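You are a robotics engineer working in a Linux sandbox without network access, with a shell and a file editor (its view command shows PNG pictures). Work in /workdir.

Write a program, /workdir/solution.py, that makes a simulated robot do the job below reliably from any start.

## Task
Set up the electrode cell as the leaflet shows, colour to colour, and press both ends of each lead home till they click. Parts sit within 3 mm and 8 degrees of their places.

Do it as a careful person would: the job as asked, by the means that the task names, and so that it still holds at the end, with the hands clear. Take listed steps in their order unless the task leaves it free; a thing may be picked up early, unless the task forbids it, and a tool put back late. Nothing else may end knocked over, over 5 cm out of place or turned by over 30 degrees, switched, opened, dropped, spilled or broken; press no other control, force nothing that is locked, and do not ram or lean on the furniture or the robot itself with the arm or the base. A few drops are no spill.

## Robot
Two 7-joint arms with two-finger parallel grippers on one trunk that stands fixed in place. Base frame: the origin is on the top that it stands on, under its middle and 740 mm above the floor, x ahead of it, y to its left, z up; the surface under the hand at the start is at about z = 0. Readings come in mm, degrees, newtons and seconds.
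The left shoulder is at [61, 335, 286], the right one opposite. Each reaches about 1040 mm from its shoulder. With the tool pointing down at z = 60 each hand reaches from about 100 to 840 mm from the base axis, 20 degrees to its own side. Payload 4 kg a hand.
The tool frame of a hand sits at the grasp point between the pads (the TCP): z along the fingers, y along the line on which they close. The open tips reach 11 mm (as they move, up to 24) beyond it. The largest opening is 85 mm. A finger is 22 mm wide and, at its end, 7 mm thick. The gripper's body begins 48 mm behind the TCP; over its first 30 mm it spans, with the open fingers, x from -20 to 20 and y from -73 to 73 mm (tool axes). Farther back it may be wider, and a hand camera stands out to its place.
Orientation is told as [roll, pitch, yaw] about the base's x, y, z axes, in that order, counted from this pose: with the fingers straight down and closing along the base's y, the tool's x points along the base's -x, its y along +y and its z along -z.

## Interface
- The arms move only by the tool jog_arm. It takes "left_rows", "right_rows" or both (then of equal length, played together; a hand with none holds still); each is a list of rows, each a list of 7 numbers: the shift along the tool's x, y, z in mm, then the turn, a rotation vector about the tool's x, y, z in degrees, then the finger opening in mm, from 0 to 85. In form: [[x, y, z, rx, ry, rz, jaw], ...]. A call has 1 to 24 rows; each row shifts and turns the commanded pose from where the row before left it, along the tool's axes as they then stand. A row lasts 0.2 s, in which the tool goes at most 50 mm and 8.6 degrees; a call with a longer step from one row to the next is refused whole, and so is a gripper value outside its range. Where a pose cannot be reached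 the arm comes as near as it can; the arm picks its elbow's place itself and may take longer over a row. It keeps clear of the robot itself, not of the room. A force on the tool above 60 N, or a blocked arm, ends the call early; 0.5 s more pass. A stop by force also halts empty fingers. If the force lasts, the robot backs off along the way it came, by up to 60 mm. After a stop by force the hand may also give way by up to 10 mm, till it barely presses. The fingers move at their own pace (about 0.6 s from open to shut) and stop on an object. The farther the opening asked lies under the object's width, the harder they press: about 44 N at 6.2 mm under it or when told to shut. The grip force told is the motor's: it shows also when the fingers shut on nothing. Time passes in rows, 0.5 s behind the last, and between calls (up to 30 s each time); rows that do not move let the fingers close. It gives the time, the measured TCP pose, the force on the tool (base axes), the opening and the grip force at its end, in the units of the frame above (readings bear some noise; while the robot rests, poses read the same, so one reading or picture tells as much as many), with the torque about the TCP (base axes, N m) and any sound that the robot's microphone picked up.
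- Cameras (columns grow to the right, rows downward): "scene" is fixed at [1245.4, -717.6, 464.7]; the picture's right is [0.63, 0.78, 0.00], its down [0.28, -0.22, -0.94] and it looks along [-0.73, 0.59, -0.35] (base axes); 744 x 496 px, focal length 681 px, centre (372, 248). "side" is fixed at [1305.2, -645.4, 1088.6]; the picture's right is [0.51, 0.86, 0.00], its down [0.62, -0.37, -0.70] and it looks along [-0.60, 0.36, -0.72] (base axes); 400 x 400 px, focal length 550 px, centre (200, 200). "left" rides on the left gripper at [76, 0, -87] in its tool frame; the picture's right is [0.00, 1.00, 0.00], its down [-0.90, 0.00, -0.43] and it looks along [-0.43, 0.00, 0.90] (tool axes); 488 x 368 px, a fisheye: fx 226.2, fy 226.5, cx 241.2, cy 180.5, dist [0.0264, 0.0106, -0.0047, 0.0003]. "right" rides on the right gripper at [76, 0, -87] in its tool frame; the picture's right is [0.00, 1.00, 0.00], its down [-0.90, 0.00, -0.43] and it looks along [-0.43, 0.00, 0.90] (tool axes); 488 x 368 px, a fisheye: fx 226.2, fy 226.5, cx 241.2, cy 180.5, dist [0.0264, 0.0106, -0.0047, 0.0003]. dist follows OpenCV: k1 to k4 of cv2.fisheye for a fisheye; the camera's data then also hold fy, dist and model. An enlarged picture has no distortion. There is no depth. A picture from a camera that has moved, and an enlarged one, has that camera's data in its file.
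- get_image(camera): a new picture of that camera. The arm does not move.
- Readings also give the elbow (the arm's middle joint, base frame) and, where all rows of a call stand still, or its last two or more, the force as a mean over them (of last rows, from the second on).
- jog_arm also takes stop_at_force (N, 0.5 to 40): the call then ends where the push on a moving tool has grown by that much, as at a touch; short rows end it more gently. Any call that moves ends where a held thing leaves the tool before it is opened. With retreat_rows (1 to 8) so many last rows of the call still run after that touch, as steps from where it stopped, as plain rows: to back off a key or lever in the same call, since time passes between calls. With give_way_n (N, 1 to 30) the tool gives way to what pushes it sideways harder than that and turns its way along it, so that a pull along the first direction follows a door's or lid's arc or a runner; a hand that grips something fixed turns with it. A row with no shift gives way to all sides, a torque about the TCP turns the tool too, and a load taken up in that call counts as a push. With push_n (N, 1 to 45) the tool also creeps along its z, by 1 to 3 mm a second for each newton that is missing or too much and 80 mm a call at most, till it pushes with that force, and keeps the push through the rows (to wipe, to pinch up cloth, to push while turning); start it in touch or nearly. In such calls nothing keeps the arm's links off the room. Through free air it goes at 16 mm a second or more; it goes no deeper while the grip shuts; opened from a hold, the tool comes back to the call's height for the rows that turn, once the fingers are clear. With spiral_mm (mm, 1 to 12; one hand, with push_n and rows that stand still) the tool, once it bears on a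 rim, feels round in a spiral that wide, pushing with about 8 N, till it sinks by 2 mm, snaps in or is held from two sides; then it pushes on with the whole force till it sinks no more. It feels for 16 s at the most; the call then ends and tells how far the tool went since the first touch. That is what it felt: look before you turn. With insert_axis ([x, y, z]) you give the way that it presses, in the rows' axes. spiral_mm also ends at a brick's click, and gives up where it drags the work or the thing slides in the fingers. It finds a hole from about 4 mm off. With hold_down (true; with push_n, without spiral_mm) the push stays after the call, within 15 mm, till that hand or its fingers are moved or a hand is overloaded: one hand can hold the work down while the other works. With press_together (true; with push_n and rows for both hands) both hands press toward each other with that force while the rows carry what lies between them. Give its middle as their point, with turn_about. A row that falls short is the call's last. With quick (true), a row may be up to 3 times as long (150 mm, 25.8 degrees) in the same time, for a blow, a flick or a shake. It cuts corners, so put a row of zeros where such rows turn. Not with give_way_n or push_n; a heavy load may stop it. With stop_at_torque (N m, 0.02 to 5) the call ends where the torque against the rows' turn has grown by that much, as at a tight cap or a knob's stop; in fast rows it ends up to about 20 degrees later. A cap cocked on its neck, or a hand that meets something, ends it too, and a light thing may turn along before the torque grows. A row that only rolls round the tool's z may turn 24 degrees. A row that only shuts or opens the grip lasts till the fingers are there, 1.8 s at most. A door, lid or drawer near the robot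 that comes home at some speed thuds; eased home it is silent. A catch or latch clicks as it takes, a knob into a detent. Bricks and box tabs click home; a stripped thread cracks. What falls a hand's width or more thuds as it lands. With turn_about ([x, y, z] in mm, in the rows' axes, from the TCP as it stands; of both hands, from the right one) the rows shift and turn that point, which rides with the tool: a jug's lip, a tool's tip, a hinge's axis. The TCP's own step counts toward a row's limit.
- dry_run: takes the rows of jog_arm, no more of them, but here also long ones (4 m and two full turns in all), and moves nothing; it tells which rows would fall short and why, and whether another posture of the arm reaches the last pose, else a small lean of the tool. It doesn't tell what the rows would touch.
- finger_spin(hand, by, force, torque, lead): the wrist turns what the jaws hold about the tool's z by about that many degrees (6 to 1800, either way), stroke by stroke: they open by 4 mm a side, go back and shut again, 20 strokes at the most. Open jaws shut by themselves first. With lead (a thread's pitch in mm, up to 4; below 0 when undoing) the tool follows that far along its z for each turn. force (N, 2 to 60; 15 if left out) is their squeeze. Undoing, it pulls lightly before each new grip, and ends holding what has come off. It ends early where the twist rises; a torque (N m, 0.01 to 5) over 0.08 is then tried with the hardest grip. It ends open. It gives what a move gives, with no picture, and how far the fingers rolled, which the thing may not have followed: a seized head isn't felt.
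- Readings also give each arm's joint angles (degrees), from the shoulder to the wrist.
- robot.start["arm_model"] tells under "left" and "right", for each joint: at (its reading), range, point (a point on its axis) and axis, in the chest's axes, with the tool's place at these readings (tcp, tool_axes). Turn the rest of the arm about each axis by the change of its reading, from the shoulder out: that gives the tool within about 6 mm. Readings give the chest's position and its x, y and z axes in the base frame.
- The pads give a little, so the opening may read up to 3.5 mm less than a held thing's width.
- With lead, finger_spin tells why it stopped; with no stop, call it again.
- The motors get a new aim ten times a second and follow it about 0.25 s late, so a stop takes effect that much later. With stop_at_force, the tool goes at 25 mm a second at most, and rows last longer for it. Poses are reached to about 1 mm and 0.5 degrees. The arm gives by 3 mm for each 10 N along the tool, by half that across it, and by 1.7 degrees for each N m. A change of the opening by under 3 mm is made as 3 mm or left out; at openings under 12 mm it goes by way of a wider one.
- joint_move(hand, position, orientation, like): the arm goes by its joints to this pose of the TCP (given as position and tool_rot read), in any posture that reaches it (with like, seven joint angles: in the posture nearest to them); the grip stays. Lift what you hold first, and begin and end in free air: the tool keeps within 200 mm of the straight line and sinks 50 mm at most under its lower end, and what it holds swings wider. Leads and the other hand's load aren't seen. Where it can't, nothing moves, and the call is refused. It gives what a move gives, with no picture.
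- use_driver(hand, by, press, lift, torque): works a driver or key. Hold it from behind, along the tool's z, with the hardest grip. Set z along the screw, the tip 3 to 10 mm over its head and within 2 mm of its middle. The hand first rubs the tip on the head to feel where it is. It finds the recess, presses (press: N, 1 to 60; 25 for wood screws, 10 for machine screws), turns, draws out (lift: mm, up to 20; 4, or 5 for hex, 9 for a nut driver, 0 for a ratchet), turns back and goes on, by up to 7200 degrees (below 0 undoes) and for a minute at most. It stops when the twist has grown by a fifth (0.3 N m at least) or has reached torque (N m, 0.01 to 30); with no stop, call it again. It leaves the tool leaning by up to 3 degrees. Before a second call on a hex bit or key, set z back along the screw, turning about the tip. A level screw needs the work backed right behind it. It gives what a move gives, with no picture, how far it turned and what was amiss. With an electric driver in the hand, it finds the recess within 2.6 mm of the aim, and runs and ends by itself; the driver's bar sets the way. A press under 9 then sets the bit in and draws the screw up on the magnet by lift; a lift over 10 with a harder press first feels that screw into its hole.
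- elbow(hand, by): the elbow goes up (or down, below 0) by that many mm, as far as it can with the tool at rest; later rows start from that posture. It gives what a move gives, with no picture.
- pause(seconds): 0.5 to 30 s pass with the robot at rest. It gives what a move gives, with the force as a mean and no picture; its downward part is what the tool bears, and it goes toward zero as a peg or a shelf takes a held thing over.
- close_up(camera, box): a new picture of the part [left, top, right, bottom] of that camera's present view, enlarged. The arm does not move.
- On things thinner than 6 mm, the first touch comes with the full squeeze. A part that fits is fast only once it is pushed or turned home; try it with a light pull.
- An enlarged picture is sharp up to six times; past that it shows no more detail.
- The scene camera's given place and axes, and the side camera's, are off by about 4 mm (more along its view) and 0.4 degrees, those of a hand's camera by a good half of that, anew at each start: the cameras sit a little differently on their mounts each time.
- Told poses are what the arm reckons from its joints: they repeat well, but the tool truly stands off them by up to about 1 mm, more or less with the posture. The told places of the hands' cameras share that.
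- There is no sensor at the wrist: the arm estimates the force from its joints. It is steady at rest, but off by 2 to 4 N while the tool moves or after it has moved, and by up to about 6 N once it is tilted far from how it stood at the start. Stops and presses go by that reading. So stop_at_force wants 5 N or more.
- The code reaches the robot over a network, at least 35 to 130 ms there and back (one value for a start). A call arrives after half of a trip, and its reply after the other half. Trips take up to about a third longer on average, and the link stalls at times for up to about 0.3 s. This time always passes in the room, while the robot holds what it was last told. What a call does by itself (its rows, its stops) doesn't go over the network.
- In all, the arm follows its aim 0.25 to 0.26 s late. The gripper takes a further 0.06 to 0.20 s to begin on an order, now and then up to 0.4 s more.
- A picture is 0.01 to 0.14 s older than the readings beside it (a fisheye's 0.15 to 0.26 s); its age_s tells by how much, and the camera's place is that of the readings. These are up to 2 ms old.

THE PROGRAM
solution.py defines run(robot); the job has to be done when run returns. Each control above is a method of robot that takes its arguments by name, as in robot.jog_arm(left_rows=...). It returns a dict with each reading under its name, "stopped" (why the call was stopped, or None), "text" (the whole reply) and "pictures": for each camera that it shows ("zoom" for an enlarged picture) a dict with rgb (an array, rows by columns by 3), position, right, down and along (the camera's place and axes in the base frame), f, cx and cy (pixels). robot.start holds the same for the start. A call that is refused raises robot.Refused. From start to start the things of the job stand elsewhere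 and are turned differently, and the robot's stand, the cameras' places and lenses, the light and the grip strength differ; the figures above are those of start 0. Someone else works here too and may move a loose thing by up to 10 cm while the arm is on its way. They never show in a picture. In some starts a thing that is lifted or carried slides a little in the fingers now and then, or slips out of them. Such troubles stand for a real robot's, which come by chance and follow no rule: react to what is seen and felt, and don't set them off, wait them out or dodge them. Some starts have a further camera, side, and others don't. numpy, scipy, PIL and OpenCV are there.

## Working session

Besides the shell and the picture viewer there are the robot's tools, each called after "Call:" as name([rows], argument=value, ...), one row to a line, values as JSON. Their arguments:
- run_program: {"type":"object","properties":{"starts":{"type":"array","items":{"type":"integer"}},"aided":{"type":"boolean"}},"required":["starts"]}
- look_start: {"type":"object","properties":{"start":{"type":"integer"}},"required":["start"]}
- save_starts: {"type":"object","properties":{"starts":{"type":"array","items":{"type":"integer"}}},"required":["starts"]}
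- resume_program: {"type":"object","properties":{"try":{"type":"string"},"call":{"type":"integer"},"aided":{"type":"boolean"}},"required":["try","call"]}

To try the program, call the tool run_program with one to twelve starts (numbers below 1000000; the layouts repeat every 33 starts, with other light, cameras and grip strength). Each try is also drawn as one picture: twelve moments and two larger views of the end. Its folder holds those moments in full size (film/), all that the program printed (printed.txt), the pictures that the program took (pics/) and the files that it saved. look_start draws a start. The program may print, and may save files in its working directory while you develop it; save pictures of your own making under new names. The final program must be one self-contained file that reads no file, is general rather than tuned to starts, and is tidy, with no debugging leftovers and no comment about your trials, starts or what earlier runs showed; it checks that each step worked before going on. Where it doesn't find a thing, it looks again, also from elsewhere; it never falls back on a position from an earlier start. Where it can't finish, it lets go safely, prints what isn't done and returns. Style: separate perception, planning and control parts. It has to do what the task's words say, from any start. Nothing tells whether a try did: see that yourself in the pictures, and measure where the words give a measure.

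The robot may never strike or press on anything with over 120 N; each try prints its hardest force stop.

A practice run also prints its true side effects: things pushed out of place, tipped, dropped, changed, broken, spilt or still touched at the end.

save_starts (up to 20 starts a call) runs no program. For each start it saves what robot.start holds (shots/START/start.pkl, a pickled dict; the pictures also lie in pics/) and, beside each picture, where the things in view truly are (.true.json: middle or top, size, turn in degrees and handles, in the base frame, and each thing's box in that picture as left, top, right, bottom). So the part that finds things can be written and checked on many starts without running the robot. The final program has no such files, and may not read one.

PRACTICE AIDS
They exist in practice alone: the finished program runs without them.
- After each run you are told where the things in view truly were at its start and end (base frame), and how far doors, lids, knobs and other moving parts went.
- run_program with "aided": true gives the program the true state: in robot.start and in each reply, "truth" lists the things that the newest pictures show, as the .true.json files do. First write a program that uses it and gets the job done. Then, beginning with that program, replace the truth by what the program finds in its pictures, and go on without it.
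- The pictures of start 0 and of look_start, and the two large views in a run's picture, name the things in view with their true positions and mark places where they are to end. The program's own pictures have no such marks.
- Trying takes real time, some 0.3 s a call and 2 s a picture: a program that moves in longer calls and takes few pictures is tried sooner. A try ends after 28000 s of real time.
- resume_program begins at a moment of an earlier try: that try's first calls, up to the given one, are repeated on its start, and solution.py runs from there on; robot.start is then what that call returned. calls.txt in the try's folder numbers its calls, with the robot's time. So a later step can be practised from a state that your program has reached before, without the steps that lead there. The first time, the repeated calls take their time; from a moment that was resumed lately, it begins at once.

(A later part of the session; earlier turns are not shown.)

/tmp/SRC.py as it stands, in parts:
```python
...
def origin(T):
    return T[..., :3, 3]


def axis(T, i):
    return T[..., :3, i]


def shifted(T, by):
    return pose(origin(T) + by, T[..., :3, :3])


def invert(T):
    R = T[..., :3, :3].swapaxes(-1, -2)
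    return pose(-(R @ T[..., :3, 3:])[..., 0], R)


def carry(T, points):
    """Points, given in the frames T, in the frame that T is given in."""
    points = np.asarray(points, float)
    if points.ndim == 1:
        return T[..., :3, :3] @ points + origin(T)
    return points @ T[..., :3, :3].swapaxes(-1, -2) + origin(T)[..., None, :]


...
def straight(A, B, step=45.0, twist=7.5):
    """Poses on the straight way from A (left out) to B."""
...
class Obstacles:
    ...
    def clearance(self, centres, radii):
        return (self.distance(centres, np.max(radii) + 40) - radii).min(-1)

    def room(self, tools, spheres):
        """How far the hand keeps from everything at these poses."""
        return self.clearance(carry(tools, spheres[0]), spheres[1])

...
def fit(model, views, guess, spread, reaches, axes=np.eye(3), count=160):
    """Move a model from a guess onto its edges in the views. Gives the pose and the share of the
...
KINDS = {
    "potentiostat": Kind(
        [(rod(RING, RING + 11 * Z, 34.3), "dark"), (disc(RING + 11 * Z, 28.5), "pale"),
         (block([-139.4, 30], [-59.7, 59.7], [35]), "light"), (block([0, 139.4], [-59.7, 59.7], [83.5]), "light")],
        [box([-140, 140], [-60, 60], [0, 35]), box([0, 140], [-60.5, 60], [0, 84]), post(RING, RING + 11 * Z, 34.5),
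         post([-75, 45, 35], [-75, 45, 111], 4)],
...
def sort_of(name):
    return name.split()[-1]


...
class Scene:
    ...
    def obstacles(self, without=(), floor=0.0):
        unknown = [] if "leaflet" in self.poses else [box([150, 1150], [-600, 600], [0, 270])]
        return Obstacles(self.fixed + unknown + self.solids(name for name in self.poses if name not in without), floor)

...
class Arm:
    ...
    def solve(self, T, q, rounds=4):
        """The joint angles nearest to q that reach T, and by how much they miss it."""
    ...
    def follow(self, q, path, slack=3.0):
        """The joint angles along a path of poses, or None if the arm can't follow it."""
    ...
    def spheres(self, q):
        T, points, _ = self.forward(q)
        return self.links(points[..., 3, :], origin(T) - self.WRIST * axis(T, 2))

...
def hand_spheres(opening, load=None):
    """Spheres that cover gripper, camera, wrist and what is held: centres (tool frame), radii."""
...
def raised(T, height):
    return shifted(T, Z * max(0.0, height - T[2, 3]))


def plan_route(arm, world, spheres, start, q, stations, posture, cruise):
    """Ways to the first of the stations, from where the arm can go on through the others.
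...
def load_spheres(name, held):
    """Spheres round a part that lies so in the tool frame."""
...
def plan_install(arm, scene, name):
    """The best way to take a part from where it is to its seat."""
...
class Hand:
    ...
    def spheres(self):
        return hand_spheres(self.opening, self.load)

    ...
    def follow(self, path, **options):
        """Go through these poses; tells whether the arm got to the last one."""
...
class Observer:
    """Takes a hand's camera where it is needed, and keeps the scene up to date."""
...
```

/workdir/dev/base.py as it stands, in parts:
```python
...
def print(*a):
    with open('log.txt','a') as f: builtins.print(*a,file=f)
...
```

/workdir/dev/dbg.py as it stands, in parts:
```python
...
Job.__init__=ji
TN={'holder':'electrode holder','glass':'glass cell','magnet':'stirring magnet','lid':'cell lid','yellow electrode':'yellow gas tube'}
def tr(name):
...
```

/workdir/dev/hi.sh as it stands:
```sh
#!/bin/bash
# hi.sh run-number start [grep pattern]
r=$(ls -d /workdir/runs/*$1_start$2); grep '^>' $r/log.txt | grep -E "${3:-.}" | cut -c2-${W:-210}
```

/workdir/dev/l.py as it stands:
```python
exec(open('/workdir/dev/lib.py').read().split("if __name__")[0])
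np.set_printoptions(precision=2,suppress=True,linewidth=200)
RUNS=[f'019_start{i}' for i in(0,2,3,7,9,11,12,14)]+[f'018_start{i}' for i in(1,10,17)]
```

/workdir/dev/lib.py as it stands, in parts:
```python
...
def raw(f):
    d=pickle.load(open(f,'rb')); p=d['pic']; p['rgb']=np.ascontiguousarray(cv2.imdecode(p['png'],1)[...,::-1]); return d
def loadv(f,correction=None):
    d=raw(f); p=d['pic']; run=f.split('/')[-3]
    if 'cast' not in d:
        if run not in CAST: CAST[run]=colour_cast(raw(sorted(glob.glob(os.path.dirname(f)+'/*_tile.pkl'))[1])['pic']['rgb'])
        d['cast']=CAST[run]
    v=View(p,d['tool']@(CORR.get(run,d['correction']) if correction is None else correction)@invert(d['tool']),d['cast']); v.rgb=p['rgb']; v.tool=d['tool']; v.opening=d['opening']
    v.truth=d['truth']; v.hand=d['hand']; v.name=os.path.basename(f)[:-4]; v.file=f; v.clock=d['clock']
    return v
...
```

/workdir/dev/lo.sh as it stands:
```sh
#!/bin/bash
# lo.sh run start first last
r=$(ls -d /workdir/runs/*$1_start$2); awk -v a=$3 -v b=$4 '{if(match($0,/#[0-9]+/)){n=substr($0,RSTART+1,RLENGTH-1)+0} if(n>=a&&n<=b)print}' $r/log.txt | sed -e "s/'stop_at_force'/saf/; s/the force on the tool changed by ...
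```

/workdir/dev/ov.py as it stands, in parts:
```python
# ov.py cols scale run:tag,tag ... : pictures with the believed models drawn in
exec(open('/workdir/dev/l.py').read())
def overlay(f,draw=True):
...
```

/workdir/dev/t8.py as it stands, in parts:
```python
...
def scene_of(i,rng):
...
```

View /tmp/v.png

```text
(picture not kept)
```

```bash
cd /workdir; W=190 dev/hi.sh 024 11 | grep -A150 'install red electrode' | grep -E 'TROUBLE|press|seek|check|in_hand|plan_|False|install|sockets' | cut -c1-200 | head -90
```

```text
 #210 plan_install red electrode = Plan(2.6 tilt 45 G[11.4 -3.1 17.3] to [633.1 131.8 123.2]z[0.0, -0.0, 1.0]y110.6) 
  #223 in_hand red electrode = [-4.5 -0.4 21. ]z[0.71, -0.0, -0.7]y159.3 0.67 
  #225 refine lid = False [646.5 118.8  87. ]z[0.0, -0.0, 1.0]y-179.4  true#225 [645, 107, 98] y-180 t0 
 #236 check red electrode = True [633.3 131.8 123.3]z[-0.0, -0.01, 1.0]y-179.4 d[-0.3  0.1  1.6] true#236 [633, 132, 106] y110 t0 
#236 install red electrode  
 #236 plan_install green electrode = Plan(4.3 tilt 15 G[ 4.1 -1.1 21.2] to [659.9 132.1 123.1]z[0.0, -0.0, 1.0]y160.6) 
 #247 insert green electrode TROUBLE the hand finds no way true#247 [819, 128, 169] y-178 t0
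 #247 insert green electrode TROUBLE the hand finds no way true#247 [819, 128, 169] y-178 t0
 #247 insert green electrode TROUBLE the hand finds no way true#247 [819, 128, 169] y-178 t0
 #262 plan_install green electrode = Plan(4.4 tilt 15 G[-4.1  1.1 21.2] to [659.9 132.1 123.1]z[0.0, -0.0, 1.0]y-19.4) 
 #272 take green electrode TROUBLE the green electrode has slipped out true#272 [821, 127, 51] y-179 t0
 #272 inspect green electrode TROUBLE there is no place to look from true#272 [821, 127, 51] y-179 t0
#272 install green electrode  
 #293 inspect blue connector = False 
 #299 plan_install blue connector = Plan(4.9 tilt -75 G[-5.5 20.1 -4.9] to [633.3 104.4 147.2]z[-0.01, -0.01, 1.0]y120.5) 
  #313 in_hand blue connector = [-10.5   0.2  19. ]z[-0.96, 0.0, -0.27]y94.1 0.44 
     press True 5.9:0/1 6.0:0/0 6.0:2/1 5.9:4/1 5.8:5/1 5.5:7/1 5.2:8/2 4.9:10/1 4.6:12/2 4.4:13/2 4.4:13/2 4.1:15/2 4.0:17/2 2.7:17/2 -1.6:13/3!
 #340 check blue connector = True [632.5 105.1 147. ]z[-0.05, -0.03, 1.0]y-179.7 d[-0.4  0.7  0.8] true#340 [628, 107, 148] y148 t3 
#340 install blue connector  cpu3
 #358 plan_install green connector = Plan(inf) 
 #358 plan_fetch green connector = Plan(inf) 
 #364 plan_install green connector = Plan(inf) 
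 #364 plan_fetch green connector = Plan(inf) 
 #370 plan_install green connector = Plan(inf) 
 #370 plan_fetch green connector = Plan(inf) 
#370 install green connector  cpu6
 #388 plan_install red connector = Plan(3.9 tilt 75 G[ 5.5 20.2 -4.9] to [633.2 131.7 147.8]z[-0.0, -0.01, 1.0]y45.6) 
  #403 in_hand red connector = [ 9.8 -0.6 19.8]z[0.96, -0.0, -0.29]y-94.8 0.68 
     press True 3.4:0/1 3.7:0/1 3.6:2/0 3.4:3/1 3.2:4/1 2.9:5/1 2.8:6/1 2.3:7/1 1.8:9/2 1.7:9/2 -0.9:6/2 -2.3:8/1!
 #427 check red connector = True [633.7 133.1 147.6]z[0.01, 0.02, 1.0]y-179.5 d[0.3 0.6 1.7] true#427 [636, 134, 148] y27 t1 
#427 install red connector  
 #430 find_sockets   
 #448 plan_install blue plug = Plan(3.0 tilt -75 G[-22.   -0.3   8.9] to [458.9 193.   47.7]z[0.01, 1.0, -0.0]y179.6) 
  #461 in_hand blue plug = [ 3.8 -0.1 23.6]z[-0.96, 0.0, -0.26]y-177.1 0.58 
     seek from 9.9 to 3.5 [ 0.3 -6.4  3.2]
     press True 3.5:1/3 3.5:3/3 3.4:3/4 3.4:5/3 3.3:7/3 3.3:8/3 3.2:10/3 3.1:12/3 2.6:13/3 1.5:13/2 0.4:13/2 0.3:13/2 -0.9:14/2 -1.9:14/2 -2.3:15/2 -6.9:10/3!
 #490 check blue plug = True [459.  192.   47.9]z[0.01, 1.0, -0.0]y179.6 d[-0.3  5.8 -3. ] true#490 [458, 189, 48] y0 t90 
#490 install blue plug  cpu3
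 #493 find_sockets   
 #511 plan_install green plug = Plan(5.1 tilt -90 G[-20.5   0.   11. ] to [543.  192.2  47.7]z[0.01, 1.0, 0.0]y117.1) 
  #524 in_hand green plug = [10.  -0.5 20.4]z[-1.0, 0.0, 0.0]y-46.1 0.62 
  #526 refine potentiostat = False [570.5 117.8  -0.3]z[0.0, -0.0, 1.0]y179.6  true#526 [570, 118, 56] y-180 t0 
     seek from 7.2 to 1.7 [ 0.8 -5.5  2.4]
     press False 1.7:6/11 1.6:8/11 1.6:8/11 1.4:10/11 1.5:12/9 1.5:13/8 1.5:14/8 1.5:15/8 1.5:17/8 -5.9:9/9 -5.8:11/8 -5.9:12/8 -5.9:14/7 -5.9:14/8 -6.0:15/7 -6.8:15/7 -6.9:16/8 -6.9:17/7 -
 #560 check green plug = True [541.3 191.8  48.2]z[0.0, 1.0, 0.0]y179.9 d[ 0.   9.8 -2. ] true#560 [540, 183, 48] y-7 t91 
#560 install green plug  cpu4
 #563 find_sockets   
 #578 inspect red plug = False 
 #581 inspect red plug = False 
 #599 inspect red plug = False 
 #602 inspect red plug = False 
 #605 inspect red plug = False 
 #608 find_sockets   
 #623 inspect red plug = False 
 #626 inspect red plug = False 
 #641 inspect red plug = False 
 #644 inspect red plug = False 
 #647 inspect red plug = False 
 #650 find_sockets   
 #665 inspect red plug = False 
 #668 inspect red plug = False 
 #686 inspect red plug = False 
 #689 inspect red plug = False 
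 #692 inspect red plug = False 
#692 install red plug  cpu13
```

```bash
cd /workdir; cat > dev/t13.py <<'EOF'
exec(open('/workdir/dev/l.py').read())
# believed vs true pose of held parts at the standoff
TN={'glass':'glass cell','magnet':'stirring magnet','lid':'cell lid','yellow electrode':'yellow gas tube'}
for f in sorted(f for a in sys.argv[2:] for f in glob.glob(f'/workdir/runs/{a}/v/v*in_hand-*{sys.argv[1]}*.pkl')):
    d=raw(f); v=loadv(f); n=v.name.split('-',1)[1].replace('-',' '); t=d['truth'].get(TN.get(n,n)); tool=d['tool']
    T,s=fit(KINDS[n].model,[v],tool@d['held'],(1.5,0.5,0.7,0.4,2,1),Observer.FINE,tool[:3,:3])
    off={'plug':[0,0,-2.2],'connector':[4.5,0,0],'electrode':[0,0,-17]}.get(sort_of(n),[0,0,0])
    print(f.split('/')[3][-6:],v.name,f'{s:.2f}',carry(T,off)-t['centre'],'fit moved',origin(T-tool@d['held']),'axis',np.round(axis(T,2),2),'true yaw',t['yaw'],'tilt',t['tilt'])
EOF
python3 dev/t13.py plug '02[34]_*'; W=200 dev/lo.sh 024 11 459 468; python3 dev/ov.py 4 0.7 024_11:in_hand-*plug,refine-potent,find_sockets
```

```text
start0 v0418_in_hand-blue-plug 0.44 [ 0.46 -1.03 -0.41] fit moved [0.01 0.47 0.16] axis [-0.01 -1.   -0.  ] true yaw 15.0 tilt 92
tart11 v0409_in_hand-blue-plug 0.64 [0.99 0.45 0.33] fit moved [ 0.52 -0.09 -0.19] axis [ 0.  1. -0.] true yaw -9.0 tilt 93
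tart12 v0463_in_hand-green-plug 0.41 [-0.59 -1.36 -0.76] fit moved [-0.06 -0.22 -0.09] axis [ 0.01 -1.   -0.  ] true yaw 175.0 tilt 92
tart11 v0461_in_hand-blue-plug 0.59 [ 1.13  0.51 -0.13] fit moved [ 0.22 -0.76  0.07] axis [0.01 1.   0.01] true yaw -2.0 tilt 91
tart11 v0524_in_hand-green-plug 0.62 [1.1  0.7  0.72] fit moved [0.39 0.8  0.05] axis [ 0.01  1.   -0.  ] true yaw -16.0 tilt 92
  #459 t641.5 l16 [462.2, 232.5, 68.9] [11, 14, 92] F [-0.2, -2.2, -0.7] o 11.9  
>      share 0.58
>  #461 in_hand blue plug = [ 3.8 -0.1 23.6]z[-0.96, 0.0, -0.26]y-177.1 0.58 
>      share 0.46
>  #463 refine potentiostat = True [570.3 117.7  -0.3]z[0.0, -0.0, 1.0]y179.8 d[-0.1 -0.3  0. ] true#463 [570, 118, 56] y180 t0 
  #464 t644.8 l2 [461.8, 224.8, 69.1] [11, 15, 92] F [1.6, -0.3, 0.6] o 11.9 {saf: 6.0} 
  #465 t645.8 l2 [462.1, 219.2, 69.1] [11, 15, 93] F [1.3, -0.9, 0.6] o 11.9 {saf: 6.0} 
>     line_up miss [-0.5  0.  -0. ] 0.3deg lag [1.4 0.1 0.2]
  #466 t647.7 l11 [462.6, 212.0, 68.9] [11, 15, 93] F [1.0, 1.3, -0.4] o 11.9 {saf: 6.0} ["STOP 7 (left hand): the force on the tool changed by as much as was asked; the commanded pose now lies on the
  #467 t656.9 l2 [462.9, 205.6, 72.1] [11, 14, 93] F [1.0, 0.0, -2.1] o 11.9 {'push_n': 8, 'spiral_mm': 4, 'insert_axis': [0.97, 0.01, 0.26]} ['the left tool went since the first touch: [0.1, -5.5, 2.
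>     seek from 9.9 to 3.5 [ 0.3 -6.4  3.2]
  #468 t657.6 l1 [462.9, 205.6, 72.2] [11, 13, 93] F [0.5, 2.1, -2.8] o 11.9  
```

View /tmp/v.png

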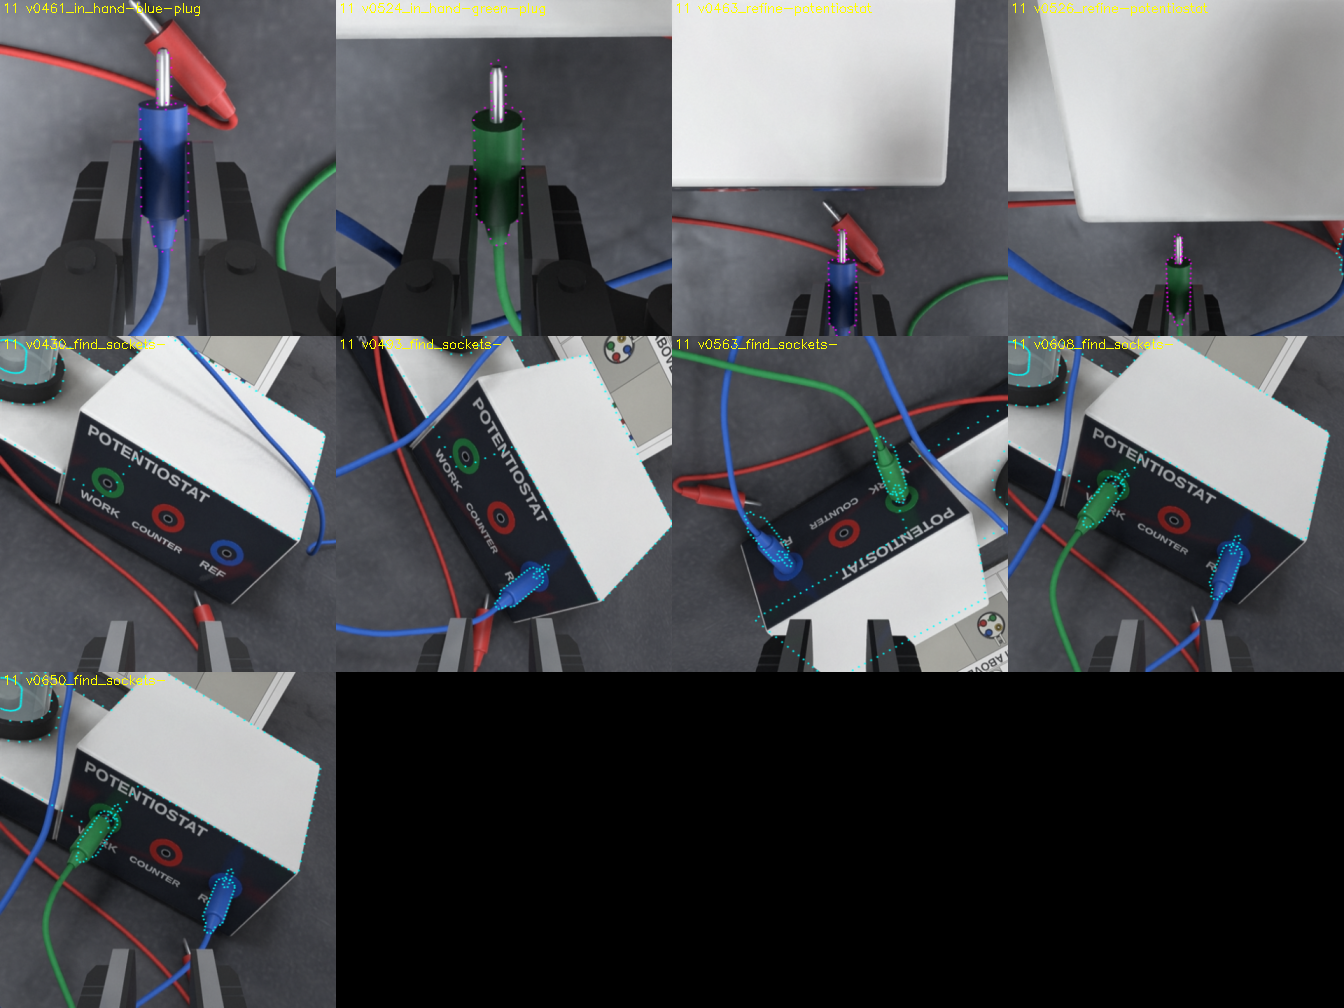

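```bash
cd /workdir; W=200 dev/lo.sh 024 11 237 272 | cut -c1-170; RAW=1 python3 dev/ov.py 4 0.7 024_11:0293,0578,0581,0599,0602,0605,0623,0626
```

```text
  #237 t331.5 l1 [615.7, 144.1, 226.5] [-13, -10, 56] F [-0.8, 0.6, -1.1] o 21.8  
  #238 t335.2 l15 [803.7, 129.0, 147.5] [0, 15, 167] F [-1.3, -0.6, 0.2] o 21.8  
>      share 0.69
>  #240 refine green electrode = True [822.2 126.9  68.5]z[0.0, -0.0, 1.0]y-177.8 d[ 0.3  0.8 -0. ] true#240 [821, 127, 51] y-178 t0 
  #241 t337.9 l5 [811.0, 128.9, 124.4] [0, 15, 167] F [-0.5, 1.2, 0.6] o 21.8 {saf: 6.0} 
  #242 t339.2 l4 [812.7, 130.0, 108.8] [0, 15, 167] F [-0.3, 0.0, -1.5] o 21.8 {saf: 6.0} 
>     line_up miss [-0.3  1.  -0.1] 0.2deg lag [-1.9 -0.   0.1]
  #243 t341.3 l8 [818.1, 126.8, 89.4] [0, 15, 167] F [-2.3, -0.4, -0.1] o 21.8 {saf: 6.0} 
  #244 t343.0 l1 [818.2, 127.1, 89.7] [0, 15, 167] F [-2.3, -0.3, 0.6] o 11.6  
  #245 t344.1 l3 [818.4, 127.4, 99.7] [0, 15, 167] F [-0.2, 0.6, -0.9] o 11.6  
  #246 t345.3 l3 [818.1, 126.7, 146.6] [0, 15, 167] F [1.1, 1.9, -1.4] o 11.6  
> #246 take green electrode  
  #247 t350.7 l13 [816.3, 127.5, 207.2] [0, 15, 167] F [0.3, 0.7, -2.0] o 11.6 {saf: 10} 
> #247 insert green electrode TROUBLE the hand finds no way true#247 [819, 128, 169] y-178 t0
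> #247 insert green electrode TROUBLE the hand finds no way true#247 [819, 128, 169] y-178 t0
> #247 insert green electrode TROUBLE the hand finds no way true#247 [819, 128, 169] y-178 t0
  #248 t352.3 l2 [818.7, 128.7, 150.7] [0, 15, 167] F [0.6, 0.5, -1.9] o 11.6  
  #249 t353.2 l2 [819.0, 129.0, 143.4] [0, 15, 167] F [-0.6, -0.1, -0.3] o 11.6 {saf: 6.0} 
  #250 t354.2 l2 [817.9, 127.2, 137.0] [0, 15, 167] F [-0.9, 1.1, 0.8] o 11.6 {saf: 6.0} 
>     line_up miss [-0.5 -0.6  0. ] 0.3deg lag [-0.4 -0.8 -1. ]
  #251 t359.5 l24 [818.1, 126.7, 90.4] [0, 15, 167] F [0.2, 0.0, 0.5] o 11.6 {saf: 6.0} 
  #252 t360.4 l1 [818.4, 126.7, 89.9] [0, 15, 167] F [-0.3, 0.7, 2.3] o 11.6 {saf: 6.0} 
  #253 t361.9 l1 [818.2, 126.8, 91.8] [0, 15, 167] F [-0.1, 1.6, 0.6] o 11.6  
  #254 t362.8 l1 [818.2, 126.8, 92.0] [0, 15, 167] F [-0.1, 1.5, 0.7] o 23.5  
  #255 t364.0 l3 [812.4, 128.1, 110.6] [0, 15, 167] F [0.4, 1.7, -0.3] o 23.5  
  #256 t364.7 l1 [805.0, 129.8, 139.6] [0, 15, 167] F [-0.6, 1.3, -0.8] o 23.5  
>  #256 let_go green electrode  [822.1 126.   70.6]z[-0.0, -0.0, 1.0]y-177.6  true#256 [821, 127, 51] y-178 t0 
> #256 put_down green electrode  
  #257 t366.8 l4 [774.7, 150.4, 164.1] [16, 17, -175] F [-0.8, 0.5, -0.6] o 23.5  
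  #260 t371.1 l11 [765.5, 148.0, 156.5] [-26, 14, 110] F [0.6, -0.1, -0.5] o 23.5  
>      share 0.69
> #262 inspect green electrode = True [822.2 126.4  67.7]z[0.0, 0.0, 1.0]y-0.5 d[ 0.2  0.4 -2.8] true#262 [821, 127, 51] y-178 t0 
> #262 plan_install green electrode = Plan(4.4 tilt 15 G[-4.1  1.1 21.2] to [659.9 132.1 123.1]z[0.0, -0.0, 1.0]y-19.4) 
  #263 t373.1 l1 [765.6, 148.0, 156.4] [-26, 14, 110] F [0.8, -0.2, -0.4] o 23.5  
  #264 t375.6 l9 [803.2, 131.8, 148.1] [0, 15, 165] F [-0.1, -1.4, 0.9] o 23.5  
>      share 0.69
>  #266 refine green electrode = True [821.8 126.4  67.7]z[0.0, 0.0, 1.0]y-0.5 d[-0.5  0.   0. ] true#266 [821, 127, 51] y-178 t0 
  #267 t378.5 l5 [809.4, 130.3, 125.0] [0, 15, 165] F [-0.5, 0.2, -0.4] o 23.5 {saf: 6.0} 
  #268 t379.9 l4 [812.2, 128.6, 108.2] [0, 15, 165] F [-1.2, 0.5, -0.1] o 23.5 {saf: 6.0} 
>     line_up miss [-0.6 -0.5 -0.1] 0.2deg lag [-0.1  0.2 -1.2]
  #269 t382.3 l9 [817.8, 128.5, 89.0] [0, 15, 165] F [0.7, -2.4, 0.2] o 23.5 {saf: 6.0} 
  #270 t383.9 l1 [817.8, 128.5, 88.9] [0, 15, 165] F [0.8, -2.4, 0.0] o 11.6  
  #271 t385.0 l3 [818.2, 127.6, 99.8] [0, 15, 165] F [-0.1, 0.6, -2.3] o 11.6  
  #272 t386.3 l3 [818.1, 127.7, 147.1] [0, 15, 165] F [-1.3, 0.1, 0.1] o 4.8  ['STOP 3 (left hand): the held thing left the tool; the commanded pose is now the measured o
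> #272 take green electrode TROUBLE the green electrode has slipped out true#272 [821, 127, 51] y-179 t0
> #272 inspect green electrode TROUBLE there is no place to look from true#272 [821, 127, 51] y-179 t0
>#272 install green electrode  
```

View /tmp/v.png

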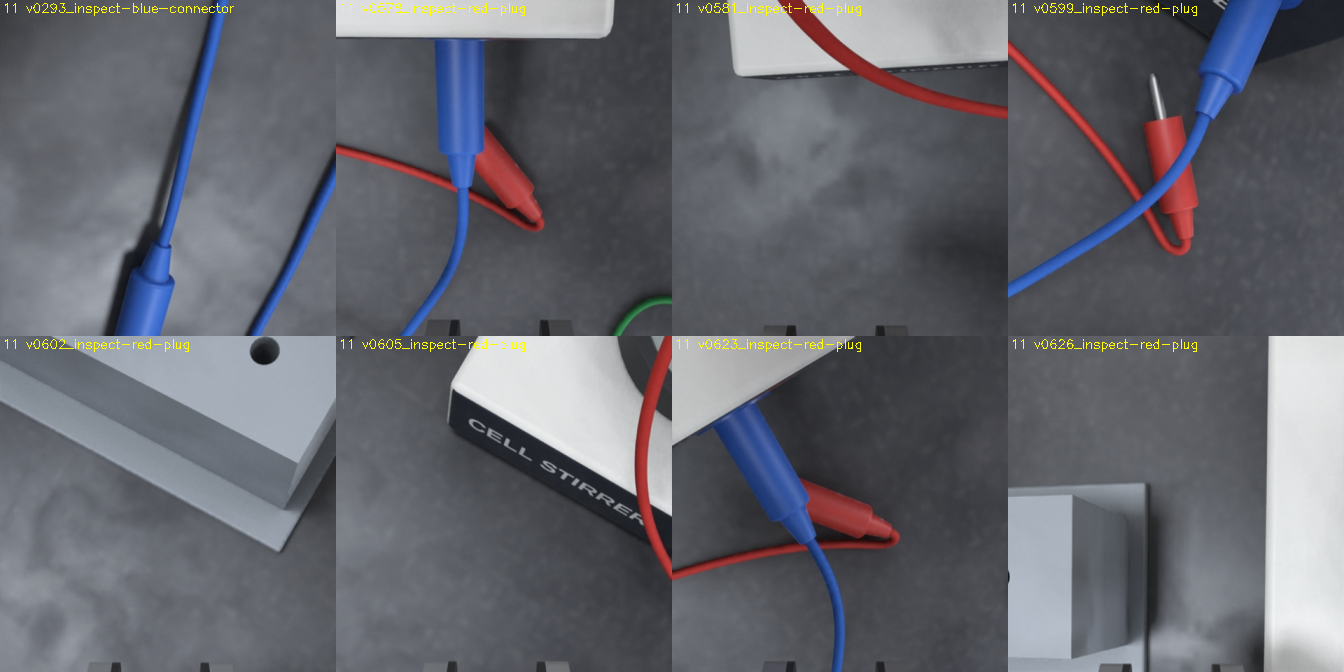

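```bash
cd /workdir; cat > /tmp/t.py <<'EOF'
__name__='x'; exec(open('/workdir/dev/t8.py').read())
S,arm=scene_of(11,np.random.default_rng(0)); d=raw(glob.glob('/workdir/runs/024_start11/v/v0240*')[0]); S.poses=d['poses']; S.seated=d['seated']; n='green electrode'
p=plan_install(arm,S,n); print(p.cost,np.degrees(p.pick_posture),np.degrees(p.place_posture))
T=S.poses.pop(n); tool=T@p.grasp; held=invert(p.grasp); start=shifted(tool,58*Z); q=arm.solve(start,p.pick_posture)[0]
g=p.goal@p.grasp; st=[shifted(g,60*Z),g]; sp=hand_spheres(12,load_spheres(n,held)); W=S.obstacles()
print(W.room(np.array([start,*st]),sp))
print([len(l) for l in plan_route(arm,W,sp,start,q,st,p.place_posture,0)])
for h in(200,240,290,350,420): print(h,W.room(np.array([raised(start,h),raised(st[0],h)]),sp),arm.follow(q,straight(start,raised(start,h),20)) is not None,arm.follow(arm.solve(st[0],p.place_posture)[0],straight(st[0],raised(st[0],h),20)) is not None, W.clearance(*arm.spheres(q)))
print(origin(S.poses['leaflet']))
EOF
python3 /tmp/t.py
```

```text
4.271343273727215 [15.28 63.26  0.   31.92  0.68 69.82 -2.66] [15.94 38.14  0.   72.93 -5.49 55.09 21.11]
[ 13.   16.  -13.6]
[3]
200 [65.34 16.  ] False True 56.324005105332844
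240 [160.81  25.41] False True 56.324005105332844
290 [210.81  66.12] False True 56.324005105332844
350 [270.81 270.78] False True 56.324005105332844
420 [340.81 340.78] False True 56.324005105332844
[ 690.89 -140.08    0.74]
```

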